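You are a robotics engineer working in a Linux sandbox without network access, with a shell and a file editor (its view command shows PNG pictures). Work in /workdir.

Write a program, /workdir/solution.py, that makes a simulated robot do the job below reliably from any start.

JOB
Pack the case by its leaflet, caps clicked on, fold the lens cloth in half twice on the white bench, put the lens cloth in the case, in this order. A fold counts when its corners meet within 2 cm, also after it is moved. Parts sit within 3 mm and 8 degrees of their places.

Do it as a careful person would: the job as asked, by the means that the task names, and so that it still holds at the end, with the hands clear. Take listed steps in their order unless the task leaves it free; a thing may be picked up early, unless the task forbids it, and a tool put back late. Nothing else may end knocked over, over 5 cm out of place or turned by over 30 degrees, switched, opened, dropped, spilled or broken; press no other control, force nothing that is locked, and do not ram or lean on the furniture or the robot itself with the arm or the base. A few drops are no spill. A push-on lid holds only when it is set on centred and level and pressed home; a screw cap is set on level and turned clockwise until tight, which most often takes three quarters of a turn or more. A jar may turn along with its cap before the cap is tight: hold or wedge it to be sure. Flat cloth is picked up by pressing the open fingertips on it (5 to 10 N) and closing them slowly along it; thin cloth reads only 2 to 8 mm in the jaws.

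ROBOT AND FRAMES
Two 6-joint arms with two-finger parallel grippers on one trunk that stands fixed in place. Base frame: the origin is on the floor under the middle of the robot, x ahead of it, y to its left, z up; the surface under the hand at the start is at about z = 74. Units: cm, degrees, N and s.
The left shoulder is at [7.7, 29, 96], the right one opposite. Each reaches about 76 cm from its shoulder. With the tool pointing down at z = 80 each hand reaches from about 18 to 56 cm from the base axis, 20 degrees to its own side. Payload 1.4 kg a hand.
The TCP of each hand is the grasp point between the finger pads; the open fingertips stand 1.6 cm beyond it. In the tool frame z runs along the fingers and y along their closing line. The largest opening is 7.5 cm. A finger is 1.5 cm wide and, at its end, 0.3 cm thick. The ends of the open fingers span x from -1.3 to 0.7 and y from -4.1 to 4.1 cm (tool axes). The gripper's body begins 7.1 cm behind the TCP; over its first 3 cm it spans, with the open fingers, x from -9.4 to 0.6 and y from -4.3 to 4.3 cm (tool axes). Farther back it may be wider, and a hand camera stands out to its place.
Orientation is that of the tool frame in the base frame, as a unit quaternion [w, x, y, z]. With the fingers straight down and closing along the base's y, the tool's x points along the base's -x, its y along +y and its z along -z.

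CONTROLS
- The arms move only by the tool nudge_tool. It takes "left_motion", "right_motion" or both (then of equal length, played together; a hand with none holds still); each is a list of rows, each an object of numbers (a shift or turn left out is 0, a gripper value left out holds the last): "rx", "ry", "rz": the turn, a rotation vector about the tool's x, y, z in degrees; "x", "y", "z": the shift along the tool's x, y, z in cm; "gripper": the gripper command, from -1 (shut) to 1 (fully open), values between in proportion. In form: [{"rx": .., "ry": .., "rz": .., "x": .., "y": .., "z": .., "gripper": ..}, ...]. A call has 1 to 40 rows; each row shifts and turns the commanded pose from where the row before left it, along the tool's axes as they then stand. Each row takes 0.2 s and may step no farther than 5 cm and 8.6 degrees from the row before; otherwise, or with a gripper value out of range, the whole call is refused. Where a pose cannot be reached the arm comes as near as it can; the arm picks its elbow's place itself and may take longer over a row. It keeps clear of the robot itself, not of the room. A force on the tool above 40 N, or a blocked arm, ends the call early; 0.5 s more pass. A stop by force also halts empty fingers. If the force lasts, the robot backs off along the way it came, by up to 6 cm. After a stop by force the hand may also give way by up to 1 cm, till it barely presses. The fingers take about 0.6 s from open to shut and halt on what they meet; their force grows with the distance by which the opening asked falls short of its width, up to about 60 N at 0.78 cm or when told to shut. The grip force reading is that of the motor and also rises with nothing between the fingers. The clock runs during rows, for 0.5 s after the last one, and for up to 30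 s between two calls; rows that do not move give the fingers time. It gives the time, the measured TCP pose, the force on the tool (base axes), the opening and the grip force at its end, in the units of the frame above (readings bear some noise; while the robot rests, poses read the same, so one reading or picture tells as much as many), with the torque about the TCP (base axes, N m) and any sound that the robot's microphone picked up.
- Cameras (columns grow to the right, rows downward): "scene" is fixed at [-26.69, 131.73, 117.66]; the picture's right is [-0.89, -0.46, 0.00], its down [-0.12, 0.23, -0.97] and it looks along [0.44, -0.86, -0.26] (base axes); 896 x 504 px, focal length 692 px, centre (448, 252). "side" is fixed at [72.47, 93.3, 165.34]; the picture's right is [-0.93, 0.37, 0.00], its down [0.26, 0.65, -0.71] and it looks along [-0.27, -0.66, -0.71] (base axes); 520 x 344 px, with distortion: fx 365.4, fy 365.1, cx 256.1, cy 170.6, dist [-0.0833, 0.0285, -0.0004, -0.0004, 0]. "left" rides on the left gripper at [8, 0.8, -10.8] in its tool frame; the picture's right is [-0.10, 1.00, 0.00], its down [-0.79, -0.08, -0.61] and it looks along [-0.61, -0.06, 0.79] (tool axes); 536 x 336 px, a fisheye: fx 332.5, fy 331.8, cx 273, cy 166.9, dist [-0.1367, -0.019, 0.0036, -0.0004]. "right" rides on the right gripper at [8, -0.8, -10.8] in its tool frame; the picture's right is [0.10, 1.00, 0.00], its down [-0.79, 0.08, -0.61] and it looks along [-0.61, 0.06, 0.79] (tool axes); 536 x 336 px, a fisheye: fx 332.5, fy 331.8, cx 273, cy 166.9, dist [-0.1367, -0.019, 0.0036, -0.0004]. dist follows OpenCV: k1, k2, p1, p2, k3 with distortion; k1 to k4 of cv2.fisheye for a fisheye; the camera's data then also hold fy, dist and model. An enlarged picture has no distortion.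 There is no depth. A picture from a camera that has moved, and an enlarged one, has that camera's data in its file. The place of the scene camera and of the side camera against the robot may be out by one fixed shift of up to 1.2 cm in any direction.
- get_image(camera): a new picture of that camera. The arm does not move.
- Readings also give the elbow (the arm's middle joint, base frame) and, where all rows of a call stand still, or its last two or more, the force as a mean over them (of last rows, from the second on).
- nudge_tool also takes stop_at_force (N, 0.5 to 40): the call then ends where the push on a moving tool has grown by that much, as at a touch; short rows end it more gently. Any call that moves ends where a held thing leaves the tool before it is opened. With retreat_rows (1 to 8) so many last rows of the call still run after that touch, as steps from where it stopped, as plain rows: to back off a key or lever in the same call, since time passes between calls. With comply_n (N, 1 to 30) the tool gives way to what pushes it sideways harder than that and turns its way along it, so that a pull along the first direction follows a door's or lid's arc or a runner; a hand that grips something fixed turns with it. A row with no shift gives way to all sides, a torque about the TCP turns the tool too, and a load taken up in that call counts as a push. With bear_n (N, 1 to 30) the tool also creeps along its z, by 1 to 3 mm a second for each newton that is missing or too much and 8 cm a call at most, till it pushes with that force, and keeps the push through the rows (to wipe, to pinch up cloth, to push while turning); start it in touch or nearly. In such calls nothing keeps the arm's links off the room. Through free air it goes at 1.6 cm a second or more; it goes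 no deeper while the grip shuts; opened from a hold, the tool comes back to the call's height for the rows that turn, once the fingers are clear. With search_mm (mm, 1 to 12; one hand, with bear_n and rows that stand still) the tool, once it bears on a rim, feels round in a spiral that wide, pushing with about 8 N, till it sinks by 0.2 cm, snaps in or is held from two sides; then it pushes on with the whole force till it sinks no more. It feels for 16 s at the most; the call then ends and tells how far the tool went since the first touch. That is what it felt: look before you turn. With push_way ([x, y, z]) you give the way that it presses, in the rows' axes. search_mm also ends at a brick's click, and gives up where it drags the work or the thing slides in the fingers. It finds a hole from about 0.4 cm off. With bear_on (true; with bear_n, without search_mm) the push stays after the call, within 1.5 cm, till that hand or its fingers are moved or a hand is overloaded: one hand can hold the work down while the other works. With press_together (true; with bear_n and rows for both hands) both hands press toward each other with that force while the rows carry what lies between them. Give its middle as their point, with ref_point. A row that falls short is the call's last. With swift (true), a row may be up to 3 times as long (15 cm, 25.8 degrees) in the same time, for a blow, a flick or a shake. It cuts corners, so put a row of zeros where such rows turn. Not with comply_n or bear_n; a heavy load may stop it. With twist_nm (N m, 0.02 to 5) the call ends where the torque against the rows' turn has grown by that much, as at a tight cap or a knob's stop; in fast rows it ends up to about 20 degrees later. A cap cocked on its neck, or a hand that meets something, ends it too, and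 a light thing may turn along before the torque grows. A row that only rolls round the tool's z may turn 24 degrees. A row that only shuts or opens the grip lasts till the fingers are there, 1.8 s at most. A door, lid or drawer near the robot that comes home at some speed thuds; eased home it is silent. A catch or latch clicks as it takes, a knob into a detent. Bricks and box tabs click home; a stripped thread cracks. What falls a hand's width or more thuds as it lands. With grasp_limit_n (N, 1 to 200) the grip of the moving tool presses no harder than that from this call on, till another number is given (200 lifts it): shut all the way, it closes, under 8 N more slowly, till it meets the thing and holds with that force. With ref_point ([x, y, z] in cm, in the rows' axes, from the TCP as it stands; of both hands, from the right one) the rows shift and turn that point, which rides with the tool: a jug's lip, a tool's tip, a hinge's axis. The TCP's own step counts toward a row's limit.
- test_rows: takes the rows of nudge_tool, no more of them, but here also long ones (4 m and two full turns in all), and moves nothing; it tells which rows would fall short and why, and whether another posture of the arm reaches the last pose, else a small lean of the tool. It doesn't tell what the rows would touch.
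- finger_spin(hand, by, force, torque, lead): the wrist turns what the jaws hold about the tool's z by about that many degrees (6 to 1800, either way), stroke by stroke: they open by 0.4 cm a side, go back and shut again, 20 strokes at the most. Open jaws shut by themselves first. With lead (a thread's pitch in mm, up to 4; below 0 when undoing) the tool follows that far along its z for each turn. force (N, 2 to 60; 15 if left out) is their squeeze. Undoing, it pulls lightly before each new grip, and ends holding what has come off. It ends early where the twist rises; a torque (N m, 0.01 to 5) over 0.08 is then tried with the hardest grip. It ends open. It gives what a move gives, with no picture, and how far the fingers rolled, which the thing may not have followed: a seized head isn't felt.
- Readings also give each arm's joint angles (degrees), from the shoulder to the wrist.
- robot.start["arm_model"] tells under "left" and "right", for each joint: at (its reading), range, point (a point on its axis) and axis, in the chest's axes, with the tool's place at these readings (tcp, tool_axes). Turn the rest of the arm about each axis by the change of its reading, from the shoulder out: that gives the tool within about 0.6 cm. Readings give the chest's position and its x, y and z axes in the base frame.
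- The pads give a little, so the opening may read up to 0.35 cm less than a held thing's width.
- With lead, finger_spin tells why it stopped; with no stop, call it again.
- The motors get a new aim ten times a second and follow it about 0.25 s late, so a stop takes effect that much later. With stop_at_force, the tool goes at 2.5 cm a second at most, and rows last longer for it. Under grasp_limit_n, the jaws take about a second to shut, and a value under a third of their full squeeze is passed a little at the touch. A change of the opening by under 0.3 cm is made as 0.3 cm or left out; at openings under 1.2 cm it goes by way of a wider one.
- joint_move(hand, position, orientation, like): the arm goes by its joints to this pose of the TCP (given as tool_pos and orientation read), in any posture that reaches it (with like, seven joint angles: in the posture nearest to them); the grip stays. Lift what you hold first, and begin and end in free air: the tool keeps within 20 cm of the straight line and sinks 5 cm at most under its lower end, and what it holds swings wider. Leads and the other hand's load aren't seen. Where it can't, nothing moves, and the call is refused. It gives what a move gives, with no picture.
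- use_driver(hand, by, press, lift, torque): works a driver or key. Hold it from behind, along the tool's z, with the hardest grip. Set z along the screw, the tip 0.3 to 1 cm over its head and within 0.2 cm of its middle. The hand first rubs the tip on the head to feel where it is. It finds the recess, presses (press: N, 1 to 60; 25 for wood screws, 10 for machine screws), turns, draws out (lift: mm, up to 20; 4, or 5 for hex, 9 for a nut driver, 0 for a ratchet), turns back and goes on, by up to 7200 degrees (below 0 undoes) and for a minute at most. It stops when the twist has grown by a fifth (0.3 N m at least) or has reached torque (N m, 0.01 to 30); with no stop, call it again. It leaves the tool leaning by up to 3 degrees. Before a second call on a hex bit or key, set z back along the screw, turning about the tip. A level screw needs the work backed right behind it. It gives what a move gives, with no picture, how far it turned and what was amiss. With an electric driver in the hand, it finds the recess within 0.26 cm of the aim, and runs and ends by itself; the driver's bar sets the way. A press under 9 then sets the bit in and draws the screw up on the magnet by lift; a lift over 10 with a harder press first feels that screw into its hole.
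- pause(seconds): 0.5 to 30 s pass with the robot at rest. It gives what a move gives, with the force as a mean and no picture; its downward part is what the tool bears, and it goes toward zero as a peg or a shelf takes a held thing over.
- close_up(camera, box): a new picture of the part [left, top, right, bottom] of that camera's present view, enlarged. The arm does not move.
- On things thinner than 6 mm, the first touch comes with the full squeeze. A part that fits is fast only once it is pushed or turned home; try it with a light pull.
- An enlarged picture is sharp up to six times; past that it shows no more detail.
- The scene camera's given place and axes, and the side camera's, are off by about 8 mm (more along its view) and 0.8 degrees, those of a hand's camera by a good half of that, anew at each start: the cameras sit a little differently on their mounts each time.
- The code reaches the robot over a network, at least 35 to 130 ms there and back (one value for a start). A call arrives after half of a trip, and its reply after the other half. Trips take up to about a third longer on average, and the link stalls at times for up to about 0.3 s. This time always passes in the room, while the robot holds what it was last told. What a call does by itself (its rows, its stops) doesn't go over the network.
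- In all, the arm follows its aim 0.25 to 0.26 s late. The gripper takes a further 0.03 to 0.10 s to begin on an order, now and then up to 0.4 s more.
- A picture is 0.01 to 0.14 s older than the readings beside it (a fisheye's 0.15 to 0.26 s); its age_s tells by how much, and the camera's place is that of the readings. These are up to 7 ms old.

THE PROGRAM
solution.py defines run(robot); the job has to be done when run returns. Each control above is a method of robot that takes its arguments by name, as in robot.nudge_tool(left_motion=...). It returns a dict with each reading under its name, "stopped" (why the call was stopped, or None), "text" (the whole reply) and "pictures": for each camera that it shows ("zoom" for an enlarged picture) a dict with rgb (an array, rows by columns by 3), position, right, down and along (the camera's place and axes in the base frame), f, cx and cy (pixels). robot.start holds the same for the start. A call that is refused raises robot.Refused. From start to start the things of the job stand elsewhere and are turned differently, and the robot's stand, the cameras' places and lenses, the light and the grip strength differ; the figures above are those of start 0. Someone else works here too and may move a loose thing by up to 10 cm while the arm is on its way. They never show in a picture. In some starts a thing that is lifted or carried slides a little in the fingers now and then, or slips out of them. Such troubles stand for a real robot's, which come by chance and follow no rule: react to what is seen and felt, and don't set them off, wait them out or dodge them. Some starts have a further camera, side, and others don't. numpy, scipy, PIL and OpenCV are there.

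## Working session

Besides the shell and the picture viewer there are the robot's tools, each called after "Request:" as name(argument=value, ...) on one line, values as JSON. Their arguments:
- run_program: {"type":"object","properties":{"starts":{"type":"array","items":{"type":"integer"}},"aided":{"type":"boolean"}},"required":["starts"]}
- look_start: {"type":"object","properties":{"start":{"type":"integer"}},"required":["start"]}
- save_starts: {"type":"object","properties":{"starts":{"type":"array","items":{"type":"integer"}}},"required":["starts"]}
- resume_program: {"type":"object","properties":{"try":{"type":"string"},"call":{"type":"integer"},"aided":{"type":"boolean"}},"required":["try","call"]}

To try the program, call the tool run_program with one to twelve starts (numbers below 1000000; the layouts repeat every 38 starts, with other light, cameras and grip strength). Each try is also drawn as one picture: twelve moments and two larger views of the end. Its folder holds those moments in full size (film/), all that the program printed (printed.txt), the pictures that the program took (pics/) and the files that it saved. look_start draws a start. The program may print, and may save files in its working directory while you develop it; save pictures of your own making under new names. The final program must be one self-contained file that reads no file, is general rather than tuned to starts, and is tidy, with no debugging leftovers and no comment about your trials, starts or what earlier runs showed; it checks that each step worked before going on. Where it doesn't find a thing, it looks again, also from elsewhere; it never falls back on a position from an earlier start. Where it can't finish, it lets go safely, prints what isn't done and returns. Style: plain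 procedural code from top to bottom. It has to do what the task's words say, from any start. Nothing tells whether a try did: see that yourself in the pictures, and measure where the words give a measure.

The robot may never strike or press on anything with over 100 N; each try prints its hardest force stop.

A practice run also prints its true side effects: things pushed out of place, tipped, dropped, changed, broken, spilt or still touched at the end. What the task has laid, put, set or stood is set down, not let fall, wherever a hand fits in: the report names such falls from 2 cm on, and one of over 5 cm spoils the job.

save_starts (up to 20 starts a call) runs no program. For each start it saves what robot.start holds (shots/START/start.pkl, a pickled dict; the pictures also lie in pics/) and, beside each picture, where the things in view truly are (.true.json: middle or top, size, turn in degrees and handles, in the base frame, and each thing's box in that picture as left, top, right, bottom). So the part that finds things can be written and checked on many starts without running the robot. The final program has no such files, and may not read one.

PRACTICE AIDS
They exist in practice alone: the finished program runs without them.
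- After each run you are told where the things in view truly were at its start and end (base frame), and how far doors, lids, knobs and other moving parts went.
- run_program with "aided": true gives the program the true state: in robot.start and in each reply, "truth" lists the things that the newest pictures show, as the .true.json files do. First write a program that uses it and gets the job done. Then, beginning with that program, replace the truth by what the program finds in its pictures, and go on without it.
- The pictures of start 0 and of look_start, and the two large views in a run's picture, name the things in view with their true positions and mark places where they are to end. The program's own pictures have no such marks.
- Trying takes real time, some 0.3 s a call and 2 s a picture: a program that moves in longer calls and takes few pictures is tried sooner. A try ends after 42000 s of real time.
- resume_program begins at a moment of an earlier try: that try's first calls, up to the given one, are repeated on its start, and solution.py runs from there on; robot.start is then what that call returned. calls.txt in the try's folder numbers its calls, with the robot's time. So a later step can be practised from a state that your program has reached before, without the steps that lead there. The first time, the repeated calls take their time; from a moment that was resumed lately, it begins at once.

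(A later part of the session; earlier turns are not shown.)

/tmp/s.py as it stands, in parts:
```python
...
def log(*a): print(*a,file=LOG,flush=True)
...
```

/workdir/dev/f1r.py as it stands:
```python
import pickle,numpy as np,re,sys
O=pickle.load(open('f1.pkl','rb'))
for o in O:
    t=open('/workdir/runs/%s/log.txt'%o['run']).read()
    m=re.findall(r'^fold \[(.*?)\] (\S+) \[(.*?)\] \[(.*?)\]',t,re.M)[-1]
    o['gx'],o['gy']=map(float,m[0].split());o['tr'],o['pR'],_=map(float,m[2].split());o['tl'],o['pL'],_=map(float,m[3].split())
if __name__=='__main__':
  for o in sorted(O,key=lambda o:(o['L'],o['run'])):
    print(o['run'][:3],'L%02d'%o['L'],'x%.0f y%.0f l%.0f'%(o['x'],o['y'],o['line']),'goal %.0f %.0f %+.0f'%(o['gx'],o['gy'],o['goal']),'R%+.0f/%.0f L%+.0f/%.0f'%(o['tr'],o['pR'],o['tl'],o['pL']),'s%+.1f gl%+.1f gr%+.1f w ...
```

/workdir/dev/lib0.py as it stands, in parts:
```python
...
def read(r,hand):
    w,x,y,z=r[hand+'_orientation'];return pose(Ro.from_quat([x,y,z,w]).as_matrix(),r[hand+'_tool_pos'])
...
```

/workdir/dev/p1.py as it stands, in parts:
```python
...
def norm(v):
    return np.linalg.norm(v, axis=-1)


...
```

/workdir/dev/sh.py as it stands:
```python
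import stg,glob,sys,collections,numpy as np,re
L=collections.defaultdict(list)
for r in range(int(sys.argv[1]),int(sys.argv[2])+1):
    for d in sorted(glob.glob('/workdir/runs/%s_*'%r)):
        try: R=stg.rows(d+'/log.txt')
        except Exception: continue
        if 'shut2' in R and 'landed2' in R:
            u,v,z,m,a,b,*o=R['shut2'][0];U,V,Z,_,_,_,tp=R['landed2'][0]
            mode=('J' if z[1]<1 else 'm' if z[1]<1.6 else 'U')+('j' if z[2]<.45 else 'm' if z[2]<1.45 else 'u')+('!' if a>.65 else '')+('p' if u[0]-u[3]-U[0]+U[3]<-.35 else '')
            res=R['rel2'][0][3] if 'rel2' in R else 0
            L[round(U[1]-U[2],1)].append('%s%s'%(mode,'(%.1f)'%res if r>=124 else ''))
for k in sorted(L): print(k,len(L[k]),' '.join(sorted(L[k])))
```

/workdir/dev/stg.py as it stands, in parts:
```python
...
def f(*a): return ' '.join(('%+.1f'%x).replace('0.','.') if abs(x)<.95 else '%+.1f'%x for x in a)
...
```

Request:
run_program(starts=[5172,5175,5177,5179,5184,5190,5194,5196,5198,5199,5201,5205], aided=true)

```text
start 5172: the program ran to its end; ended at 311 s after 166 calls; force stops 0; side effects: none; picture: runs/128_start5172/film.png
truly, at the start (base frame, cm): polish tin middle [31.2, -34.3, 75.6], turned -82.0 degrees; eye loupe middle [37.9, -22.4, 75.8], turned -93.0 degrees; lens brush middle [37.7, -28.2, 77.8], turned 51.0 degrees; dust blower middle [34.0, -43.2, 78.6], turned 106.0 degrees; swab tube middle [38.0, -8.8, 77.5], turned -84.0 degrees; lens cleaner middle [29.7, -26.4, 78.1], turned -116.0 degrees; cleaner cap middle [36.3, -3.0, 75.3], turned 171.0 degrees; swab cap middle [28.4, -4.0, 74.7], turned -64.0 degrees; polish cap middle [29.4, -19.3, 74.6], turned -78.0 degrees; lens cloth middle [47.6, 25.7, 74.0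], its own corners [[33.2, 40.5, 74.1], [32.8, 12.4, 74.1], [61.1, 11.4, 74.1], [61.6, 39.5, 74.1]], 100% lying open; white bench top [59.0, -1.5, 74.0], turned -90.0 degrees; case top [53.0, -25.9, 74.5], turned -90.0 degrees; blue case middle [53.0, -19.5, 75.2], turned -90.0 degrees
truly, at the end (base frame, cm): polish tin middle [31.2, -34.3, 75.6], turned -82.0 degrees; eye loupe middle [37.9, -22.4, 75.8], turned -93.0 degrees; lens brush middle [37.7, -28.2, 77.8], turned 51.0 degrees; dust blower middle [34.0, -43.2, 78.6], turned 106.0 degrees; swab tube middle [38.0, -8.8, 77.5], turned -84.0 degrees; lens cleaner middle [29.7, -26.4, 78.1], turned -116.0 degrees; cleaner cap middle [36.3, -3.0, 75.3], turned 171.0 degrees; swab cap middle [28.4, -4.0, 74.7], turned -64.0 degrees; polish cap middle [29.4, -19.3, 74.6], turned -78.0 degrees; lens cloth middle [44.3, 18.0, 74.4], its own corners [[52.0, 23.4, 74.1], [52.7, 22.8, 74.9], [52.6, 23.0, 74.8], [51.7, 22.9, 74.1]], 27% lying open; white bench top [59.0, -1.5, 74.0], turned -90.0 degrees; case top [53.0, -25.9, 74.5], turned -90.0 degrees; lamp hood middle [47.5, 78.0, 76.8], turned -90.0 degrees
fold 1 gap 0.3 -0.5 shear -0.0 -0.1 rel2 1.3/1.0

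start 5175: the program ran to its end; ended at 332 s after 165 calls; force stops 0; side effects: none; picture: runs/128_start5175/film.png
truly, at the start (base frame, cm): polish tin middle [43.4, -37.6, 75.6], turned 42.0 degrees; eye loupe middle [34.4, -46.5, 75.8], turned 152.0 degrees; lens brush middle [44.0, -51.9, 77.8], turned -9.0 degrees; dust blower middle [35.2, -36.9, 78.6], turned -162.0 degrees; swab tube middle [35.6, -5.1, 77.5], turned -11.0 degrees; lens cleaner middle [41.9, -13.5, 78.1], turned -81.0 degrees; cleaner cap middle [32.6, -11.4, 75.3], turned 15.0 degrees; swab cap middle [36.3, -22.2, 74.7], turned -86.0 degrees; polish cap middle [42.9, -28.5, 74.6], turned -90.0 degrees; lens cloth middle [51.3, 12.5, 74.0], its own corners [[39.1, 29.1, 74.1], [34.8, 1.3, 74.1], [62.7, -3.5, 74.1], [67.0, 24.3, 74.1]], 100% lying open; white bench top [64.0, -11.5, 74.0], turned -90.0 degrees; case top [58.0, -35.9, 74.5], turned -90.0 degrees; blue case middle [58.0, -29.5, 75.2], turned -90.0 degrees
truly, at the end (base frame, cm): polish tin middle [43.4, -37.6, 75.6], turned 42.0 degrees; eye loupe middle [34.4, -46.5, 75.8], turned 152.0 degrees; lens brush middle [44.0, -51.9, 77.8], turned -9.0 degrees; dust blower middle [35.2, -36.9, 78.6], turned -162.0 degrees; swab tube middle [35.6, -5.1, 77.5], turned -11.0 degrees; lens cleaner middle [41.9, -13.5, 78.1], turned -81.0 degrees; cleaner cap middle [32.6, -11.4, 75.3], turned 15.0 degrees; swab cap middle [36.3, -22.2, 74.7], turned -86.0 degrees; polish cap middle [42.9, -28.5, 74.6], turned -90.0 degrees; lens cloth middle [46.5, 20.0, 74.5], its own corners [[54.9, 24.1, 74.1], [55.4, 24.5, 74.2], [49.3, 26.0, 75.4], [53.9, 24.3, 74.1]], 28% lying open; white bench top [64.0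, -11.5, 74.0], turned -90.0 degrees; case top [58.0, -35.9, 74.5], turned -90.0 degrees; spot lens middle [42.5, 71.5, 74.5], turned -90.0 degrees; lamp hood middle [52.5, 68.0, 76.8], turned -90.0 degrees
fold 1 gap -0.4 0.2 shear -0.4 -0.4 rel2 6.4/6.3

start 5177: the program ran to its end; ended at 349 s after 174 calls; force stops 0; side effects: none; picture: runs/128_start5177/film.png
truly, at the start (base frame, cm): polish tin middle [53.3, -41.5, 75.6], turned -95.0 degrees; eye loupe middle [44.3, -42.1, 75.8], turned -132.0 degrees; lens brush middle [38.7, -37.8, 77.8], turned -90.0 degrees; dust blower middle [41.2, -32.2, 78.6], turned -104.0 degrees; swab tube middle [43.7, -1.0, 77.5], turned 175.0 degrees; lens cleaner middle [43.8, -10.0, 78.1], turned -67.0 degrees; cleaner cap middle [37.1, -3.0, 75.3], turned 165.0 degrees; swab cap middle [37.5, -13.6, 74.7], turned -15.0 degrees; polish cap middle [40.8, -20.0, 74.6], turned -3.0 degrees; lens cloth middle [46.6, 22.4, 74.0], its own corners [[30.4, 35.2, 74.1], [33.7, 7.2, 74.1], [61.9, 10.1, 74.1], [58.6, 38.0, 74.1]], 100% lying open; white bench top [64.0, -1.5, 74.0], turned -90.0 degrees; case top [58.0, -25.9, 74.5], turned -90.0 degrees
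truly, at the end (base frame, cm): polish tin middle [53.3, -41.5, 75.6], turned -95.0 degrees; eye loupe middle [44.3, -42.1, 75.8], turned -132.0 degrees; lens brush middle [38.7, -37.8, 77.8], turned -90.0 degrees; dust blower middle [41.2, -32.2, 78.6], turned -104.0 degrees; swab tube middle [43.7, -1.0, 77.5], turned 175.0 degrees; lens cleaner middle [43.8, -10.0, 78.1], turned -67.0 degrees; cleaner cap middle [37.1, -3.0, 75.3], turned 165.0 degrees; swab cap middle [37.5, -13.6, 74.7], turned -15.0 degrees; polish cap middle [40.8, -20.0, 74.6], turned -3.0 degrees; lens cloth middle [42.6, 12.3, 74.5], its own corners [[49.4, 18.6, 74.1], [49.7, 18.8, 75.2], [49.2, 19.0, 75.3], [49.0, 18.8, 74.1]], 26% lying open; white bench top [64.0, -1.5, 74.0], turned -90.0 degrees; case top [58.0, -25.9, 74.5], turned -90.0 degrees
fold 1 gap -0.4 -0.2 shear -0.4 -0.4 rel2 1.3/0.7

start 5179: the program ran to its end; ended at 303 s after 162 calls; force stops 0; side effects: none; picture: runs/128_start5179/film.png
truly, at the start (base frame, cm): polish tin middle [38.0, -22.0, 75.6], turned -149.0 degrees; eye loupe middle [39.4, -46.9, 75.8], turned -65.0 degrees; lens brush middle [28.4, -19.5, 77.8], turned 173.0 degrees; dust blower middle [30.0, -39.6, 78.6], turned -156.0 degrees; swab tube middle [38.0, -32.6, 77.5], turned -173.0 degrees; lens cleaner middle [34.2, -14.1, 78.1], turned 105.0 degrees; cleaner cap middle [33.0, -5.1, 75.3], turned 153.0 degrees; swab cap middle [38.8, -6.2, 74.7], turned -56.0 degrees; polish cap middle [29.2, -28.3, 74.6], turned 79.0 degrees; lens cloth middle [51.2, 20.3, 74.0], its own corners [[39.4, 37.3, 74.1], [34.4, 9.7, 74.1], [62.2, 4.1, 74.1], [67.3, 31.7, 74.1]], 100% lying open; white bench top [59.0,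 -6.5, 74.0], turned -90.0 degrees; case top [53.0, -30.9, 74.5], turned -90.0 degrees; blue case middle [53.0, -24.5, 75.2], turned -90.0 degrees
truly, at the end (base frame, cm): polish tin middle [38.0, -22.0, 75.6], turned -149.0 degrees; eye loupe middle [39.4, -46.9, 75.8], turned -65.0 degrees; lens brush middle [28.4, -19.5, 77.8], turned 173.0 degrees; dust blower middle [30.0, -39.6, 78.6], turned -156.0 degrees; swab tube middle [38.0, -32.6, 77.5], turned -173.0 degrees; lens cleaner middle [34.2, -14.1, 78.1], turned 105.0 degrees; cleaner cap middle [33.0, -5.1, 75.3], turned 153.0 degrees; swab cap middle [38.8, -6.2, 74.7], turned -56.0 degrees; polish cap middle [29.2, -28.3, 74.6], turned 79.0 degrees; lens cloth middle [43.0, 14.6, 74.4], its own corners [[49.4, 21.1, 74.1], [50.5, 21.1, 75.2], [49.5, 21.8, 74.8], [49.7, 19.1, 74.1]], 29% lying open; white bench top [59.0, -6.5, 74.0], turned -90.0 degrees; case top [53.0, -30.9, 74.5], turned -90.0 degrees; lamp hood middle [47.5, 73.0, 76.8], turned -90.0 degrees; spot lens middle [37.5, 76.5, 74.5], turned -90.0 degrees
fold 1 gap 1.4 -0.2 shear 0.3 0.3 rel2 2.8/2.7

start 5184: the program ran to its end; ended at 322 s after 161 calls; force stops 0; side effects: none; picture: runs/128_start5184/film.png
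truly, at the start (base frame, cm): polish tin middle [29.6, -48.2, 75.6], turned -25.0 degrees; eye loupe middle [34.9, -38.5, 75.8], turned -33.0 degrees; lens brush middle [37.1, -10.3, 77.8], turned -92.0 degrees; dust blower middle [47.9, -50.8, 78.6], turned 155.0 degrees; swab tube middle [39.2, -18.5, 77.5], turned -17.0 degrees; lens cleaner middle [38.2, -27.8, 78.1], turned 75.0 degrees; cleaner cap middle [28.9, -7.1, 75.3], turned 17.0 degrees; swab cap middle [32.0, -21.4, 74.7], turned -118.0 degrees; polish cap middle [30.3, -27.8, 74.6], turned 95.0 degrees; lens cloth middle [44.5, 19.3, 74.0], its own corners [[28.4, 32.2, 74.1], [31.5, 4.2, 74.1], [59.7, 6.9, 74.1], [56.6, 34.8, 74.1]], 100% lying open; white bench top [59.0, -6.5, 74.0], turned -90.0 degrees; case top [53.0, -30.9, 74.5], turned -90.0 degrees; blue case middle [53.0, -24.5, 75.2], turned -90.0 degrees
truly, at the end (base frame, cm): polish tin middle [29.6, -48.2, 75.6], turned -25.0 degrees; eye loupe middle [34.9, -38.5, 75.8], turned -33.0 degrees; lens brush middle [37.1, -10.3, 77.8], turned -92.0 degrees; dust blower middle [47.9, -50.8, 78.6], turned 155.0 degrees; swab tube middle [39.2, -18.5, 77.5], turned -17.0 degrees; lens cleaner middle [38.2, -27.8, 78.1], turned 75.0 degrees; cleaner cap middle [28.9, -7.1, 75.3], turned 17.0 degrees; swab cap middle [32.0, -21.4, 74.7], turned -118.0 degrees; polish cap middle [30.3, -27.8, 74.6], turned 95.0 degrees; lens cloth middle [42.6, 17.4, 74.4], its own corners [[50.2, 23.8, 74.2], [49.8, 23.8, 74.9], [49.0, 23.9, 75.3], [49.3, 23.5, 74.1]], 27% lying open; white bench top [59.0, -6.5, 74.0], turned -90.0 degrees; case top [53.0, -30.9, 74.5], turned -90.0 degrees; lamp hood middle [47.5, 73.0, 76.8], turned -90.0 degrees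; spot lens middle [37.5, 76.5, 74.5], turned -90.0 degrees
fold 1 gap 0.3 -0.1 shear -0.4 -0.3 rel2 1.6/1.2

start 5190: the program ran to its end; ended at 314 s after 165 calls; force stops 0; side effects: none; picture: runs/128_start5190/film.png
truly, at the start (base frame, cm): polish tin middle [49.0, -54.1, 75.6], turned -162.0 degrees; eye loupe middle [41.4, -50.0, 75.8], turned 3.0 degrees; lens brush middle [36.5, -15.7, 77.8], turned -137.0 degrees; dust blower middle [50.1, -47.1, 78.6], turned 0.0 degrees; swab tube middle [35.7, -32.0, 77.5], turned -96.0 degrees; lens cleaner middle [36.0, -7.7, 78.1], turned 35.0 degrees; cleaner cap middle [29.1, -2.5, 75.3], turned 54.0 degrees; swab cap middle [29.4, -8.0, 74.7], turned -114.0 degrees; polish cap middle [28.9, -26.9, 74.6], turned -93.0 degrees; lens cloth middle [45.4, 16.6, 74.0], its own corners [[27.5, 26.9, 74.1], [34.8, -0.2, 74.1], [62.3, 6.6, 74.1], [55.1, 33.8, 74.1]], 100% lying open; white bench top [59.0, -6.5, 74.0], turned -90.0 degrees; case top [53.0, -30.9, 74.5], turned -90.0 degrees; blue case middle [53.0, -24.5, 75.2], turned -90.0 degrees
truly, at the end (base frame, cm): polish tin middle [49.0, -54.1, 75.6], turned -162.0 degrees; eye loupe middle [41.4, -50.0, 75.8], turned 3.0 degrees; lens brush middle [36.5, -15.7, 77.8], turned -137.0 degrees; dust blower middle [50.1, -47.1, 78.6], turned 0.0 degrees; swab tube middle [35.7, -32.0, 77.5], turned -96.0 degrees; lens cleaner middle [36.0, -7.7, 78.1], turned 35.0 degrees; cleaner cap middle [36.7, 0.5, 75.3], turned 53.0 degrees; swab cap middle [29.4, -8.0, 74.7], turned -114.0 degrees; polish cap middle [28.9, -26.9, 74.6], turned -93.0 degrees; lens cloth middle [41.6, 20.9, 74.5], its own corners [[47.9, 27.5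, 74.1], [49.0, 27.3, 74.4], [48.6, 27.2, 75.0], [47.2, 27.3, 74.1]], 28% lying open; white bench top [59.0, -6.5, 74.0], turned -90.0 degrees; case top [53.0, -30.9, 74.5], turned -90.0 degrees; lamp hood middle [47.5, 73.0, 76.8], turned -90.0 degrees
fold 1 gap -0.6 -0.3 shear -0.4 -0.5 rel2 1.8/1.8

start 5194: the program ran to its end; ended at 337 s after 167 calls; force stops 0; side effects: none; picture: runs/128_start5194/film.png
truly, at the start (base frame, cm): polish tin middle [24.5, -43.8, 75.6], turned -166.0 degrees; eye loupe middle [31.7, -46.7, 75.8], turned -68.0 degrees; lens brush middle [36.9, -8.7, 77.8], turned 71.0 degrees; dust blower middle [27.4, -25.4, 78.6], turned -96.0 degrees; swab tube middle [21.1, -27.7, 77.5], turned 174.0 degrees; lens cleaner middle [30.7, -11.7, 78.1], turned -71.0 degrees; cleaner cap middle [26.6, -4.8, 75.3], turned -125.0 degrees; swab cap middle [34.0, -21.5, 74.7], turned 68.0 degrees; polish cap middle [30.3, -33.4, 74.6], turned 87.0 degrees; lens cloth middle [45.2, 15.0, 74.0], its own corners [[28.1, 26.5, 74.1], [33.5, -1.1, 74.1], [61.4, 3.9, 74.1], [56.0, 31.5, 74.1]], 100% lying open; white bench top [54.0, -11.5, 74.0], turned -90.0 degrees; case top [48.0, -35.9, 74.5], turned -90.0 degrees; blue case middle [48.0, -29.5, 75.2], turned -90.0 degrees
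truly, at the end (base frame, cm): polish tin middle [24.5, -43.8, 75.6], turned -166.0 degrees; eye loupe middle [31.7, -46.7, 75.8], turned -68.0 degrees; lens brush middle [36.9, -8.7, 77.8], turned 71.0 degrees; dust blower middle [27.4, -25.4, 78.6], turned -96.0 degrees; swab tube middle [21.1, -27.7, 77.5], turned 174.0 degrees; lens cleaner middle [30.7, -11.7, 78.1], turned -71.0 degrees; cleaner cap middle [26.6, -4.8, 75.3], turned -125.0 degrees; swab cap middle [34.0, -21.5, 74.7], turned 68.0 degrees; polish cap middle [30.3, -33.4, 74.6], turned 87.0 degrees; lens cloth middle [42.3, 18.4, 74.4], its own corners [[49.7, 24.5, 74.2], [49.9, 24.2, 75.1], [49.2, 24.7, 75.3], [49.5, 23.9, 74.1]], 27% lying open; white bench top [54.0, -11.5, 74.0], turned -90.0 degrees; case top [48.0, -35.9, 74.5], turned -90.0 degrees; lamp hood middle [42.5, 68.0, 76.8], turned -90.0 degrees; spot lens middle [32.5, 71.5, 74.5], turned -90.0 degrees; lamp hood middle [52.5, 68.0, 76.8], turned -90.0 degrees; blue case middle [48.0, -29.5, 75.2], turned -90.0 degrees
fold 1 gap 0.6 -0.3 shear -0.1 -0.1 rel2 1.5/0.9

start 5196: the program ran to its end; ended at 352 s after 181 calls; force stops 0; side effects: none; picture: runs/128_start5196/film.png
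truly, at the start (base frame, cm): polish tin middle [31.9, -49.0, 75.6], turned 156.0 degrees; eye loupe middle [27.2, -8.5, 75.8], turned -173.0 degrees; lens brush middle [28.0, -39.9, 77.8], turned 86.0 degrees; dust blower middle [27.3, -31.8, 78.6], turned -60.0 degrees; swab tube middle [22.6, -0.5, 77.5], turned 57.0 degrees; lens cleaner middle [34.0, -23.5, 78.1], turned -11.0 degrees; cleaner cap middle [20.8, -12.0, 75.3], turned 12.0 degrees; swab cap middle [34.5, -6.0, 74.7], turned -114.0 degrees; polish cap middle [25.0, -22.5, 74.6], turned -104.0 degrees; lens cloth middle [37.3, 14.9, 74.0], its own corners [[20.5, 26.9, 74.1], [25.1, -0.9, 74.1], [53.2, 3.3, 74.1], [48.6, 31.1, 74.1]], 100% lying open; white bench top [54.0, -6.5, 74.0], turned -90.0 degrees; case top [48.0, -30.9, 74.5], turned -90.0 degrees; blue case middle [48.0, -24.5, 75.2], turned -90.0 degrees
truly, at the end (base frame, cm): polish tin middle [31.9, -49.0, 75.6], turned 156.0 degrees; eye loupe middle [27.2, -8.5, 75.8], turned -173.0 degrees; lens brush middle [28.0, -39.9, 77.8], turned 86.0 degrees; dust blower middle [27.3, -31.8, 78.6], turned -60.0 degrees; swab tube middle [22.6, -0.5, 77.5], turned 57.0 degrees; lens cleaner middle [34.0, -23.5, 78.1], turned -11.0 degrees; cleaner cap middle [20.8, -12.0, 75.3], turned 12.0 degrees; swab cap middle [34.5, -6.0, 74.7], turned -114.0 degrees; polish cap middle [25.0, -22.5, 74.6], turned -104.0 degrees; lens cloth middle [43.0, 22.9, 74.4], its own corners [[46.5, 30.8, 74.1], [46.7, 31.6, 75.5], [46.6, 31.8, 75.4], [46.7, 29.8, 74.0]], 29% lying open; white bench top [54.0, -6.5, 74.0], turned -90.0 degrees; case top [48.0, -30.9, 74.5], turned -90.0 degrees; lamp hood middle [42.5, 73.0, 76.8], turned -90.0 degrees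; spot lens middle [32.5, 76.5, 74.5], turned -90.0 degrees; blue case middle [48.0, -24.5, 75.2], turned -90.0 degrees; lamp hood middle [52.5, 73.0, 76.8], turned -90.0 degrees
fold 1 gap 0.6 -0.1 shear -0.2 -0.1 rel2 2.4/2.0

start 5198: the program ran to its end; ended at 315 s after 159 calls; force stops 0; side effects: none; picture: runs/128_start5198/film.png
truly, at the start (base frame, cm): polish tin middle [40.2, -47.1, 75.6], turned -83.0 degrees; eye loupe middle [38.0, -30.1, 75.8], turned 155.0 degrees; lens brush middle [36.6, -22.4, 77.8], turned -58.0 degrees; dust blower middle [31.2, -43.0, 78.6], turned -77.0 degrees; swab tube middle [24.5, -21.0, 77.5], turned 141.0 degrees; lens cleaner middle [35.8, -13.5, 78.1], turned 143.0 degrees; cleaner cap middle [41.7, -3.5, 75.3], turned -29.0 degrees; swab cap middle [30.8, -3.3, 74.7], turned 1.0 degrees; polish cap middle [30.8, -22.9, 74.6], turned -96.0 degrees; lens cloth middle [46.5, 15.8, 74.0], its own corners [[27.8, 24.5, 74.1], [37.6, -1.7, 74.1], [64.3, 7.4, 74.1], [54.6, 33.8, 74.1]], 100% lying open; white bench top [59.0, -6.5, 74.0], turned -90.0 degrees; case top [53.0, -30.9, 74.5], turned -90.0 degrees; blue case middle [53.0, -24.5, 75.2], turned -90.0 degrees
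truly, at the end (base frame, cm): polish tin middle [40.2, -47.1, 75.6], turned -83.0 degrees; eye loupe middle [38.0, -30.1, 75.8], turned 155.0 degrees; lens brush middle [36.6, -22.4, 77.8], turned -58.0 degrees; dust blower middle [31.2, -43.0, 78.6], turned -77.0 degrees; swab tube middle [24.5, -21.0, 77.5], turned 141.0 degrees; lens cleaner middle [35.8, -13.5, 78.1], turned 143.0 degrees; cleaner cap middle [41.7, -3.5, 75.3], turned -29.0 degrees; swab cap middle [30.8, -3.3, 74.7], turned 1.0 degrees; polish cap middle [30.8, -22.9, 74.6], turned -96.0 degrees; lens cloth middle [43.0, 14.0, 74.4], its own corners [[49.7, 20.5, 74.2], [49.8, 21.2, 74.9], [49.1, 21.3, 75.3], [49.6, 19.9, 74.1]], 27% lying open; white bench top [59.0, -6.5, 74.0], turned -90.0 degrees; case top [53.0, -30.9, 74.5], turned -90.0 degrees; lamp hood middle [47.5, 73.0, 76.8], turned -90.0 degrees; spot lens middle [37.5, 76.5, 74.5], turned -90.0 degrees
fold 1 gap 0.1 -0.1 shear -0.3 -0.4 rel2 1.9/1.5

start 5199: the program ran to its end; ended at 411 s after 204 calls; force stops 0; side effects: none; picture: runs/128_start5199/film.png
truly, at the start (base frame, cm): polish tin middle [51.3, -58.2, 75.6], turned 174.0 degrees; eye loupe middle [38.6, -42.1, 75.8], turned 130.0 degrees; lens brush middle [39.8, -29.0, 77.8], turned 91.0 degrees; dust blower middle [46.3, -45.0, 78.6], turned 27.0 degrees; swab tube middle [38.0, -14.0, 77.5], turned -73.0 degrees; lens cleaner middle [47.5, -13.6, 78.1], turned 67.0 degrees; cleaner cap middle [39.0, -5.4, 75.3], turned 16.0 degrees; swab cap middle [46.6, -23.0, 74.7], turned 4.0 degrees; polish cap middle [37.8, -34.8, 74.6], turned -165.0 degrees; lens cloth middle [61.0, 10.7, 74.0], its own corners [[45.4, 24.2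, 74.1], [47.4, -3.8, 74.1], [75.7, -2.4, 74.1], [73.8, 25.7, 74.1]], 100% lying open; white bench top [69.0, -11.5, 74.0], turned -90.0 degrees; case top [63.0, -35.9, 74.5], turned -90.0 degrees; blue case middle [63.0, -29.5, 75.2], turned -90.0 degrees
truly, at the end (base frame, cm): polish tin middle [51.3, -58.2, 75.6], turned 174.0 degrees; eye loupe middle [38.6, -42.1, 75.8], turned 130.0 degrees; lens brush middle [39.8, -29.0, 77.8], turned 91.0 degrees; dust blower middle [46.3, -45.0, 78.6], turned 27.0 degrees; swab tube middle [38.0, -14.0, 77.5], turned -73.0 degrees; lens cleaner middle [47.5, -13.6, 78.1], turned 67.0 degrees; cleaner cap middle [39.0, -5.4, 75.3], turned 16.0 degrees; swab cap middle [46.6, -23.0, 74.7], turned 4.0 degrees; polish cap middle [37.8, -34.8, 74.6], turned -165.0 degrees; lens cloth middle [45.9, 13.6, 74.4], its own corners [[52.8, 20.2, 74.2], [53.0, 19.8, 75.1], [52.4, 20.0, 75.2], [52.2, 19.9, 74.1]], 27% lying open; white bench top [69.0, -11.5, 74.0], turned -90.0 degrees; case top [63.0, -35.9, 74.5], turned -90.0 degrees; spot lens middle [47.5, 71.5, 74.5], turned -90.0 degrees; lamp hood middle [57.5, 68.0, 76.8], turned -90.0 degrees
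fold 1 gap 0.0 -0.1 shear -0.3 -0.4 rel2 1.3/0.8

start 5201: the program ran to its end; ended at 356 s after 183 calls; force stops 0; side effects: none; picture: runs/128_start5201/film.png
truly, at the start (base frame, cm): polish tin middle [53.5, -48.6, 75.6], turned -31.0 degrees; eye loupe middle [34.9, -36.9, 75.8], turned 24.0 degrees; lens brush middle [44.1, -18.2, 77.8], turned -146.0 degrees; dust blower middle [42.5, -24.7, 78.6], turned -19.0 degrees; swab tube middle [43.8, -45.5, 77.5], turned 70.0 degrees; lens cleaner middle [44.2, -5.4, 78.1], turned 149.0 degrees; cleaner cap middle [39.0, -12.3, 75.3], turned -94.0 degrees; swab cap middle [32.2, -6.5, 74.7], turned 108.0 degrees; polish cap middle [35.4, -26.6, 74.6], turned -93.0 degrees; lens cloth middle [48.3, 18.5, 74.0], its own corners [[30.3, 28.5, 74.1], [38.0, 1.5, 74.1], [65.4, 8.8, 74.1], [57.7, 35.8, 74.1]], 100% lying open; white bench top [64.0, -6.5, 74.0], turned -90.0 degrees; case top [58.0, -30.9, 74.5], turned -90.0 degrees; blue case middle [58.0, -24.5, 75.2], turned -90.0 degrees
truly, at the end (base frame, cm): polish tin middle [53.5, -48.6, 75.6], turned -31.0 degrees; eye loupe middle [34.9, -36.9, 75.8], turned 24.0 degrees; lens brush middle [44.1, -18.2, 77.8], turned -146.0 degrees; dust blower middle [42.5, -24.7, 78.6], turned -19.0 degrees; swab tube middle [43.8, -45.5, 77.5], turned 70.0 degrees; lens cleaner middle [44.2, -5.4, 78.1], turned 149.0 degrees; cleaner cap middle [39.0, -12.3, 75.3], turned -94.0 degrees; swab cap middle [32.2, -6.5, 74.7], turned 108.0 degrees; polish cap middle [35.4, -26.6, 74.6], turned -93.0 degrees; lens cloth middle [42.4, 13.9, 74.4], its own corners [[49.8, 20.0, 74.2], [50.3, 19.5, 74.6], [49.4, 20.0, 74.2], [49.4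, 19.7, 74.1]], 27% lying open; white bench top [64.0, -6.5, 74.0], turned -90.0 degrees; case top [58.0, -30.9, 74.5], turned -90.0 degrees; spot lens middle [42.5, 76.5, 74.5], turned -90.0 degrees; lamp hood middle [52.5, 73.0, 76.8], turned -90.0 degrees
fold 1 gap 0.2 -0.4 shear -0.1 -0.1 rel2 1.1/1.0

start 5205: the program ran to its end; ended at 344 s after 172 calls; force stops 0; side effects: none; picture: runs/128_start5205/film.png
truly, at the start (base frame, cm): polish tin middle [39.8, -46.5, 75.6], turned 29.0 degrees; eye loupe middle [27.1, -30.8, 75.8], turned 98.0 degrees; lens brush middle [32.3, -48.7, 77.8], turned 157.0 degrees; dust blower middle [25.4, -47.4, 78.6], turned -102.0 degrees; swab tube middle [34.0, -21.8, 77.5], turned -12.0 degrees; lens cleaner middle [32.8, -6.8, 78.1], turned 87.0 degrees; cleaner cap middle [27.2, -4.9, 75.3], turned 129.0 degrees; swab cap middle [31.9, -12.5, 74.7], turned 155.0 degrees; polish cap middle [25.6, -22.6, 74.6], turned -92.0 degrees; lens cloth middle [40.9, 20.4, 74.0], its own corners [[30.1, 38.1, 74.1], [23.5, 10.7, 74.1], [51.0, 3.6, 74.1], [57.5, 31.0, 74.1]], 100% lying open; white bench top [54.0, -6.5, 74.0], turned -90.0 degrees; case top [48.0, -30.9, 74.5], turned -90.0 degrees; blue case middle [48.0, -24.5, 75.2], turned -90.0 degrees
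truly, at the end (base frame, cm): polish tin middle [39.8, -46.5, 75.6], turned 29.0 degrees; eye loupe middle [27.1, -30.8, 75.8], turned 98.0 degrees; lens brush middle [32.3, -48.7, 77.8], turned 157.0 degrees; dust blower middle [25.4, -47.4, 78.6], turned -102.0 degrees; swab tube middle [34.0, -21.8, 77.5], turned -12.0 degrees; lens cleaner middle [32.8, -6.8, 78.1], turned 87.0 degrees; cleaner cap middle [27.2, -4.9, 75.3], turned 129.0 degrees; swab cap middle [31.9, -12.5, 74.7], turned 155.0 degrees; polish cap middle [25.6, -22.6, 74.6], turned -92.0 degrees; lens cloth middle [43.1, 20.6, 74.5], its own corners [[49.9, 27.1, 74.2], [50.5, 26.6, 74.9], [49.9, 27.3, 75.3], [49.6, 26.5, 74.1]], 28% lying open; white bench top [54.0, -6.5, 74.0], turned -90.0 degrees; case top [48.0, -30.9, 74.5], turned -90.0 degrees; lamp hood middle [42.5, 73.0, 76.8], turned -90.0 degrees; spot lens middle [32.5, 76.5, 74.5], turned -90.0 degrees; blue case middle [48.0, -24.5, 75.2], turned -90.0 degrees; lamp hood middle [52.5, 73.0, 76.8], turned -90.0 degrees
fold 1 gap 0.6 -0.2 shear -0.1 -0.1 rel2 1.5/0.9
```

```bash
cd /workdir/dev; python3 stg.py 128; python3 f1.py 128 >/dev/null; python3 f1r.py; python3 sh.py 128 128; grep -h "behind\|again\|jam" ../runs/128_*/log.txt
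```

```text
128:5172 |st +.0 +.3 n -.5 |sh +.0 +.4 z 0.6 1.4 w 0.39 0.42 |wa +.0 +.4 |rel 03 +.2 +.6 12 +.2 -.2 P +.8 -.1 z 0.9 0.8 = 1.3
128:5175 |st +.4 -.4 n +.2 |sh +.3 -.2 z 2.7 0.6 w 0.31 0.42 |wa +.6 +.2 |rel 03 +1.0 +.0 12 +6.2 -.2 P -2.2 +.6 z 0.2 1.4 = 6.4
128:5177 |st +.4 -.4 n -.2 |sh +.4 -.3 z 0.4 0.1 w 0.46 0.42 |wa +.3 -.3 |rel 03 +.4 -.2 12 +.5 -.2 P +.2 +.2 z 1.2 1.3 = 1.3
128:5179 |st -.3 +1.4 n -.2 |sh -.7 +2.0 z 0.9 0.7 w 0.41 0.41 |wa -.8 +1.8 |rel 03 -.4 +2.0 12 +1.0 -.7 P +.4 +1.3 z 1.2 0.8 = 2.8
128:5184 |st +.4 +.3 n -.1 |sh +.3 +.3 z 0.4 0.0 w 0.37 0.46 |wa +.3 +.3 |rel 03 +.9 +.3 12 +.8 -.1 P -.3 +.2 z 0.9 1.3 = 1.6
128:5190 |st +.4 -.6 n -.3 |sh +.3 +.1 z 1.7 0.0 w 0.31 0.48 |wa +.4 +.0 |rel 03 +.7 +.2 12 +.4 +.1 P +1.2 -.0 z 0.4 1.0 = 1.8
128:5194 |st +.1 +.5 n -.3 |sh +.1 +.6 z 0.6 0.1 w 0.47 0.47 |wa +.0 +.6 |rel 03 +.2 +.6 12 +.7 -.5 P -.1 +.3 z 1.1 1.3 = 1.5
128:5196 |st +.2 +.7 n -.1 |sh -.1 +.9 z 1.0 1.2 w 0.37 0.39 |wa -.1 +1.0 |rel 03 -.2 +1.0 12 +.1 -.2 P +.0 +1.4 z 1.5 1.4 = 2.4
128:5198 |st +.3 +.1 n -.1 |sh +.0 +.6 z 0.4 0.0 w 0.45 0.43 |wa -.1 +.6 |rel 03 +.1 +.6 12 +.7 -.1 P -.2 +1.1 z 0.9 1.3 = 1.9
128:5199 |st +.3 +.0 n -.1 |sh +.3 +.1 z 0.6 0.4 w 0.35 0.42 |wa +.3 +.3 |rel 03 +.6 +.3 12 +.6 -.2 P +.2 -.2 z 1.1 1.2 = 1.3
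128:5201 |st +.1 +.2 n -.4 |sh +.1 +.3 z 0.9 1.3 w 0.39 0.39 |wa +.0 +.2 |rel 03 +.4 +.3 12 +.9 -.5 P +.2 -.1 z 0.6 0.2 = 1.1
128:5205 |st +.1 +.6 n -.2 |sh +.1 +.5 z 0.5 0.1 w 0.45 0.40 |wa +.0 +.6 |rel 03 +.3 +.6 12 +.6 -.7 P +.4 +.1 z 0.9 1.3 = 1.5
128 L04 x47 y26 l88 goal 47 9 -10 R+0/35 L+0/15 s+0.1 gl+0.3 gr-0.5 w0.15 0.16 
128 L07 x51 y13 l80 goal 48 11 -10 R-24/25 L+0/15 s+0.4 gl-0.4 gr+0.2 w0.15 0.18 
128 L09 x46 y21 l96 goal 48 6 +0 R+0/25 L+0/15 s+0.4 gl-0.4 gr-0.2 w0.14 0.18 
128 L11 x51 y21 l79 goal 47 6 +0 R+0/25 L+0/15 s-0.3 gl+1.4 gr-0.2 w0.15 0.18 
128 L16 x44 y20 l94 goal 47 9 +0 R+0/25 L+0/15 s+0.3 gl+0.3 gr-0.1 w0.13 0.18 
128 L22 x45 y17 l104 goal 48 14 +0 R+0/35 L+0/15 s+0.5 gl-0.6 gr-0.3 w0.14 0.17 
128 L26 x45 y15 l100 goal 48 11 +0 R+0/25 L+0/15 s+0.1 gl+0.5 gr-0.3 w0.16 0.16 
128 L28 x37 y15 l99 goal 47 14 +0 R+0/25 L+0/15 s+0.1 gl+0.7 gr-0.1 w0.15 0.18 
128 L30 x46 y16 l109 goal 48 6 +0 R+0/35 L+0/5 s+0.4 gl+0.1 gr-0.1 w0.15 0.16 
128 L31 x55 y14 l100 goal 51 6 +0 R-12/35 L+0/15 s+0.4 gl+0.0 gr-0.1 w0.16 0.16 
128 L33 x48 y20 l98 goal 48 6 +0 R+0/35 L+0/15 s+0.1 gl+0.2 gr-0.4 w0.16 0.18 
128 L37 x43 y22 l79 goal 46 14 +0 R+0/25 L+0/15 s+0.1 gl+0.6 gr-0.2 w0.15 0.17 
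-0.3 1 Jmp(2.8)
0.1 5 Jj(1.5) Jj(1.5) Jm(1.1) Jm(1.3) mj!(2.4)
0.3 1 Jj(1.6)
0.4 4 Jj(1.3) Jj(1.3) Jj(1.9) Um(6.4)
0.5 1 Uj(1.8)
aim behind 0.0 0.0
aim behind 0.0 0.0
aim behind 0.0 0.0
aim behind 0.0 0.0
aim behind 0.0 0.0
aim behind 0.0 0.0
aim behind 0.0 0.0
aim jam left 0.87
aim jam left 0.92
aim behind 1.0 0.0
aim behind 0.0 0.0
aim behind 0.0 0.0
aim behind 0.0 0.0
aim behind 0.0 0.0
aim behind 0.0 0.0
```

```bash
cd /workdir/dev; cat ../runs/128_start5175/log.txt | cut -c1-220; cat zz.py
```

```text
STAGE PACKED call 30 60.8 151 None
cost reach the cloth with both hands -0.2
aim near (array([50.55, 13.23]), 80.44570922851562, 27.590024948120117, 28.085533142089844) [50.55 13.23] 80.44570922851562 29.5
STAGE FLAT call 36 84.8 173 (array([50.55, 13.23]), 80.44570922851562, 27.590024948120117, 28.085533142089844)
cost lay down the folded cloth 0.7
cost look at the cloth 2.7
aim right [62.31 -3.04] None -0.78006009625512
cost look at the cloth 0.5
aim left [66.25 24.33] [38.96 29.32] 0.3551630845918552
fold [48.18 10.85] -10 [-24.  25.   0.] [ 0. 15.  0.]
   ! 67 None left hand out of reach, approached as far as the arm can: row 1 (row 1: the arm would meet the other arm; short by 0.7 cm and 2.0 degrees)
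   ! 69 None left hand out of reach, approached as far as the arm can: row 2 (row 2: the arm would meet the other arm; short by 0.7 cm and 0.0 degrees)
STAGE STRIP call 76 204.2 422 (array([49.28, 16.91]), 78.92979431152344, 14.16221809387207, 27.496355056762695)
strip   u [28.5  0.4  0.  28.1] v [-0.1  0.2  0.   0.3] z [0.2 0.1 0.1 0.1] max 28.5 w 7.48 7.5 [13.1  1.1 17.6] 76
cost fold the strip 0.4
aim leans [-12.  40.   0.] [ 0. 40.  0.]
cost look at the cloth 0.7
aim right [34.43 12.6 ] [34.17 13.32]
cost look at the cloth 0.9
aim left [37.15 26.5 ] [36.4  26.29]
landed2 u [28.5  0.4  0.  28.1] v [-0.1  0.2  0.   0.3] z [0.2 0.1 0.1 0.1] max 28.5 w 5.87 5.9 [-0.1 -1.6 -0.3] 91
shut2   u [28.1  3.8  3.6 27.8] v [-0.2 -2.6 -0.3  0. ] z [0.2 2.7 0.6 0.1] max 24.6 w 0.31 0.42 [ 3.1 -1.6 -0.3] 97
aim behind 0.0 0.0
lifted2 u [28.2  4.4  4.3 27.8] v [-0.2 -2.5 -0.1  0. ] z [0.2 6.4 4.4 0.1] max 24.7 w 0.31 0.4 [ 3.8 -1.5  3.5] 100
way2    u [16.1  0.2  0.2 15.5] v [ 3.3 -2.6 -0.3  3.1] z [ 0.2 13.1 11.1  0.1] max 21.3 w 0.31 0.4 [-0.2 -1.6 10.3] 104
aim far [51.67 25.19] 78.92979431152344 None [50.22 10.79] [53.23 26.16]
aim far [53.23 26.16] 82.28052302051252 [52.42 26.88] [50.41 10.94] [52.52 26.46]
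aim far [52.42 26.88] 82.81557472063096 [52.5  27.07] [49.86 10.56] [51.82 26.09]
aim far [52.5  27.07] 80.93064782983804 [53.11 26.82] [49.55  9.9 ] [52.02 25.37]
   ! 120 stopped in row 1 (right hand): the held thing left the tool; the commanded pose is now the measured one stopped in row 1 (right hand): the held thing left the tool; the commanded pose is now the measured one
aim far [53.11 26.82] 78.11165269320183 2.8
laid2   u [16.7 13.4 13.3 15.8] v [3.2 1.4 3.7 3.1] z [0.1 3.9 1.8 0.1] max 5.3 w 0.33 0.33 [12.7  2.2  0.9] 123
free2   u [16.7 16.9 10.3 15.8] v [3.2 3.6 3.5 3.1] z [0.2 0.5 0.6 0.1] max 6.6 w 3.5 3.48 [12.3  2.4  5.5] 128
borne2  u [16.7 16.9 10.4 15.8] v [3.3 3.7 3.5 3.1] z [0.2 0.4 1.  0.1] max 6.5 w 1.21 1.17 [ 9.7  2.3 -0.3] 140
stroked2 u [16.5 16.8  9.8 15.6] v [3.2 3.8 3.6 3.2] z [0.2 0.2 0.9 0.1] max 7.0 w 7.15 7.17 [12.4  2.3  6.7] 142
rel2    u [17.7 18.1 11.9 16.7] v [2.7 3.2 3.4 2.7] z [0.1 0.2 1.4 0.1] max 6.4 w 1.17 7.17 [10.   2.7  6.2] 151
STAGE PACKET call 158 323.5 733 (array([46.35, 20.46]), 74.35774993896484, 14.84001636505127, 14.685941696166992)
import cv2,glob,sys,numpy as np
out=[]
for a in sys.argv[1:]:
    d='/workdir/runs/%s_start%s'%tuple(a.split(':'))
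    row=np.hstack([cv2.resize(cv2.imread(f),(200,200)) for f in sorted(glob.glob(d+'/z*.png'))[-4:]]).copy();cv2.putText(row,a,(2,194),0,.5,(0,0,255),2);out.append(row)
n=len(out)//2
cv2.imwrite('/workdir/v/a.png',np.hstack([np.vstack(out[:n]),np.vstack(out[n:])]))
```

```bash
cd /workdir/dev; cat > sv2.py <<'E'
import stg,glob,sys,re,numpy as np
rows=[]
for r in sys.argv[1:]:
    for d in sorted(glob.glob('/workdir/runs/%s_*'%r)):
        R=stg.rows(d+'/log.txt');t=open(d+'/log.txt').read()
        if 'rel2' not in R: continue
        inset=float(re.findall(r'aim far .* (\S+)\nlaid2',t)[0])
        s=d.split('/')[-1].replace('_start',':')+' in %.1f'%inset
        u,v,z,m,a,b,tp=R['landed2'][-1];s+=' |ld '+stg.f(*(v[1:3]-tp[1]))
        u,v,z,m,a,b,tp=R['shut2'][-1];s+=' |sh '+stg.f(*(v[1:3]-tp[1]))
        T=R['laid2'][0][6]
        for k in ('laid2','free2','stroked2','rel2'):
            u,v,z,m,a,b,tp=R[k][0];s+=' |'+k[:2]+' '+stg.f(*(v-T[1])[[0,3,1,2]])
        c=np.c_[u,v,z];adj=max(np.linalg.norm(c[i]-c[i-1]) for i in range(4))
        rows.append(((v[1]+v[2]-v[0]-v[3])/2,s+' = %.1f/%.1f'%(adj,m)))
for p,s in sorted(rows): print('%+.1f'%p,s)
E
python3 sv2.py 124 125 128
```

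```text
Traceback (most recent call last):
  File "/workdir/dev/sv2.py", line 7, in <module>
    inset=float(re.findall(r'aim far .* (\S+)\nlaid2',t)[0])
                ~~~~~~~~~~~~~~~~~~~~~~~~~~~~~~~~~~~~~~~~^^^
IndexError: list index out of range
```

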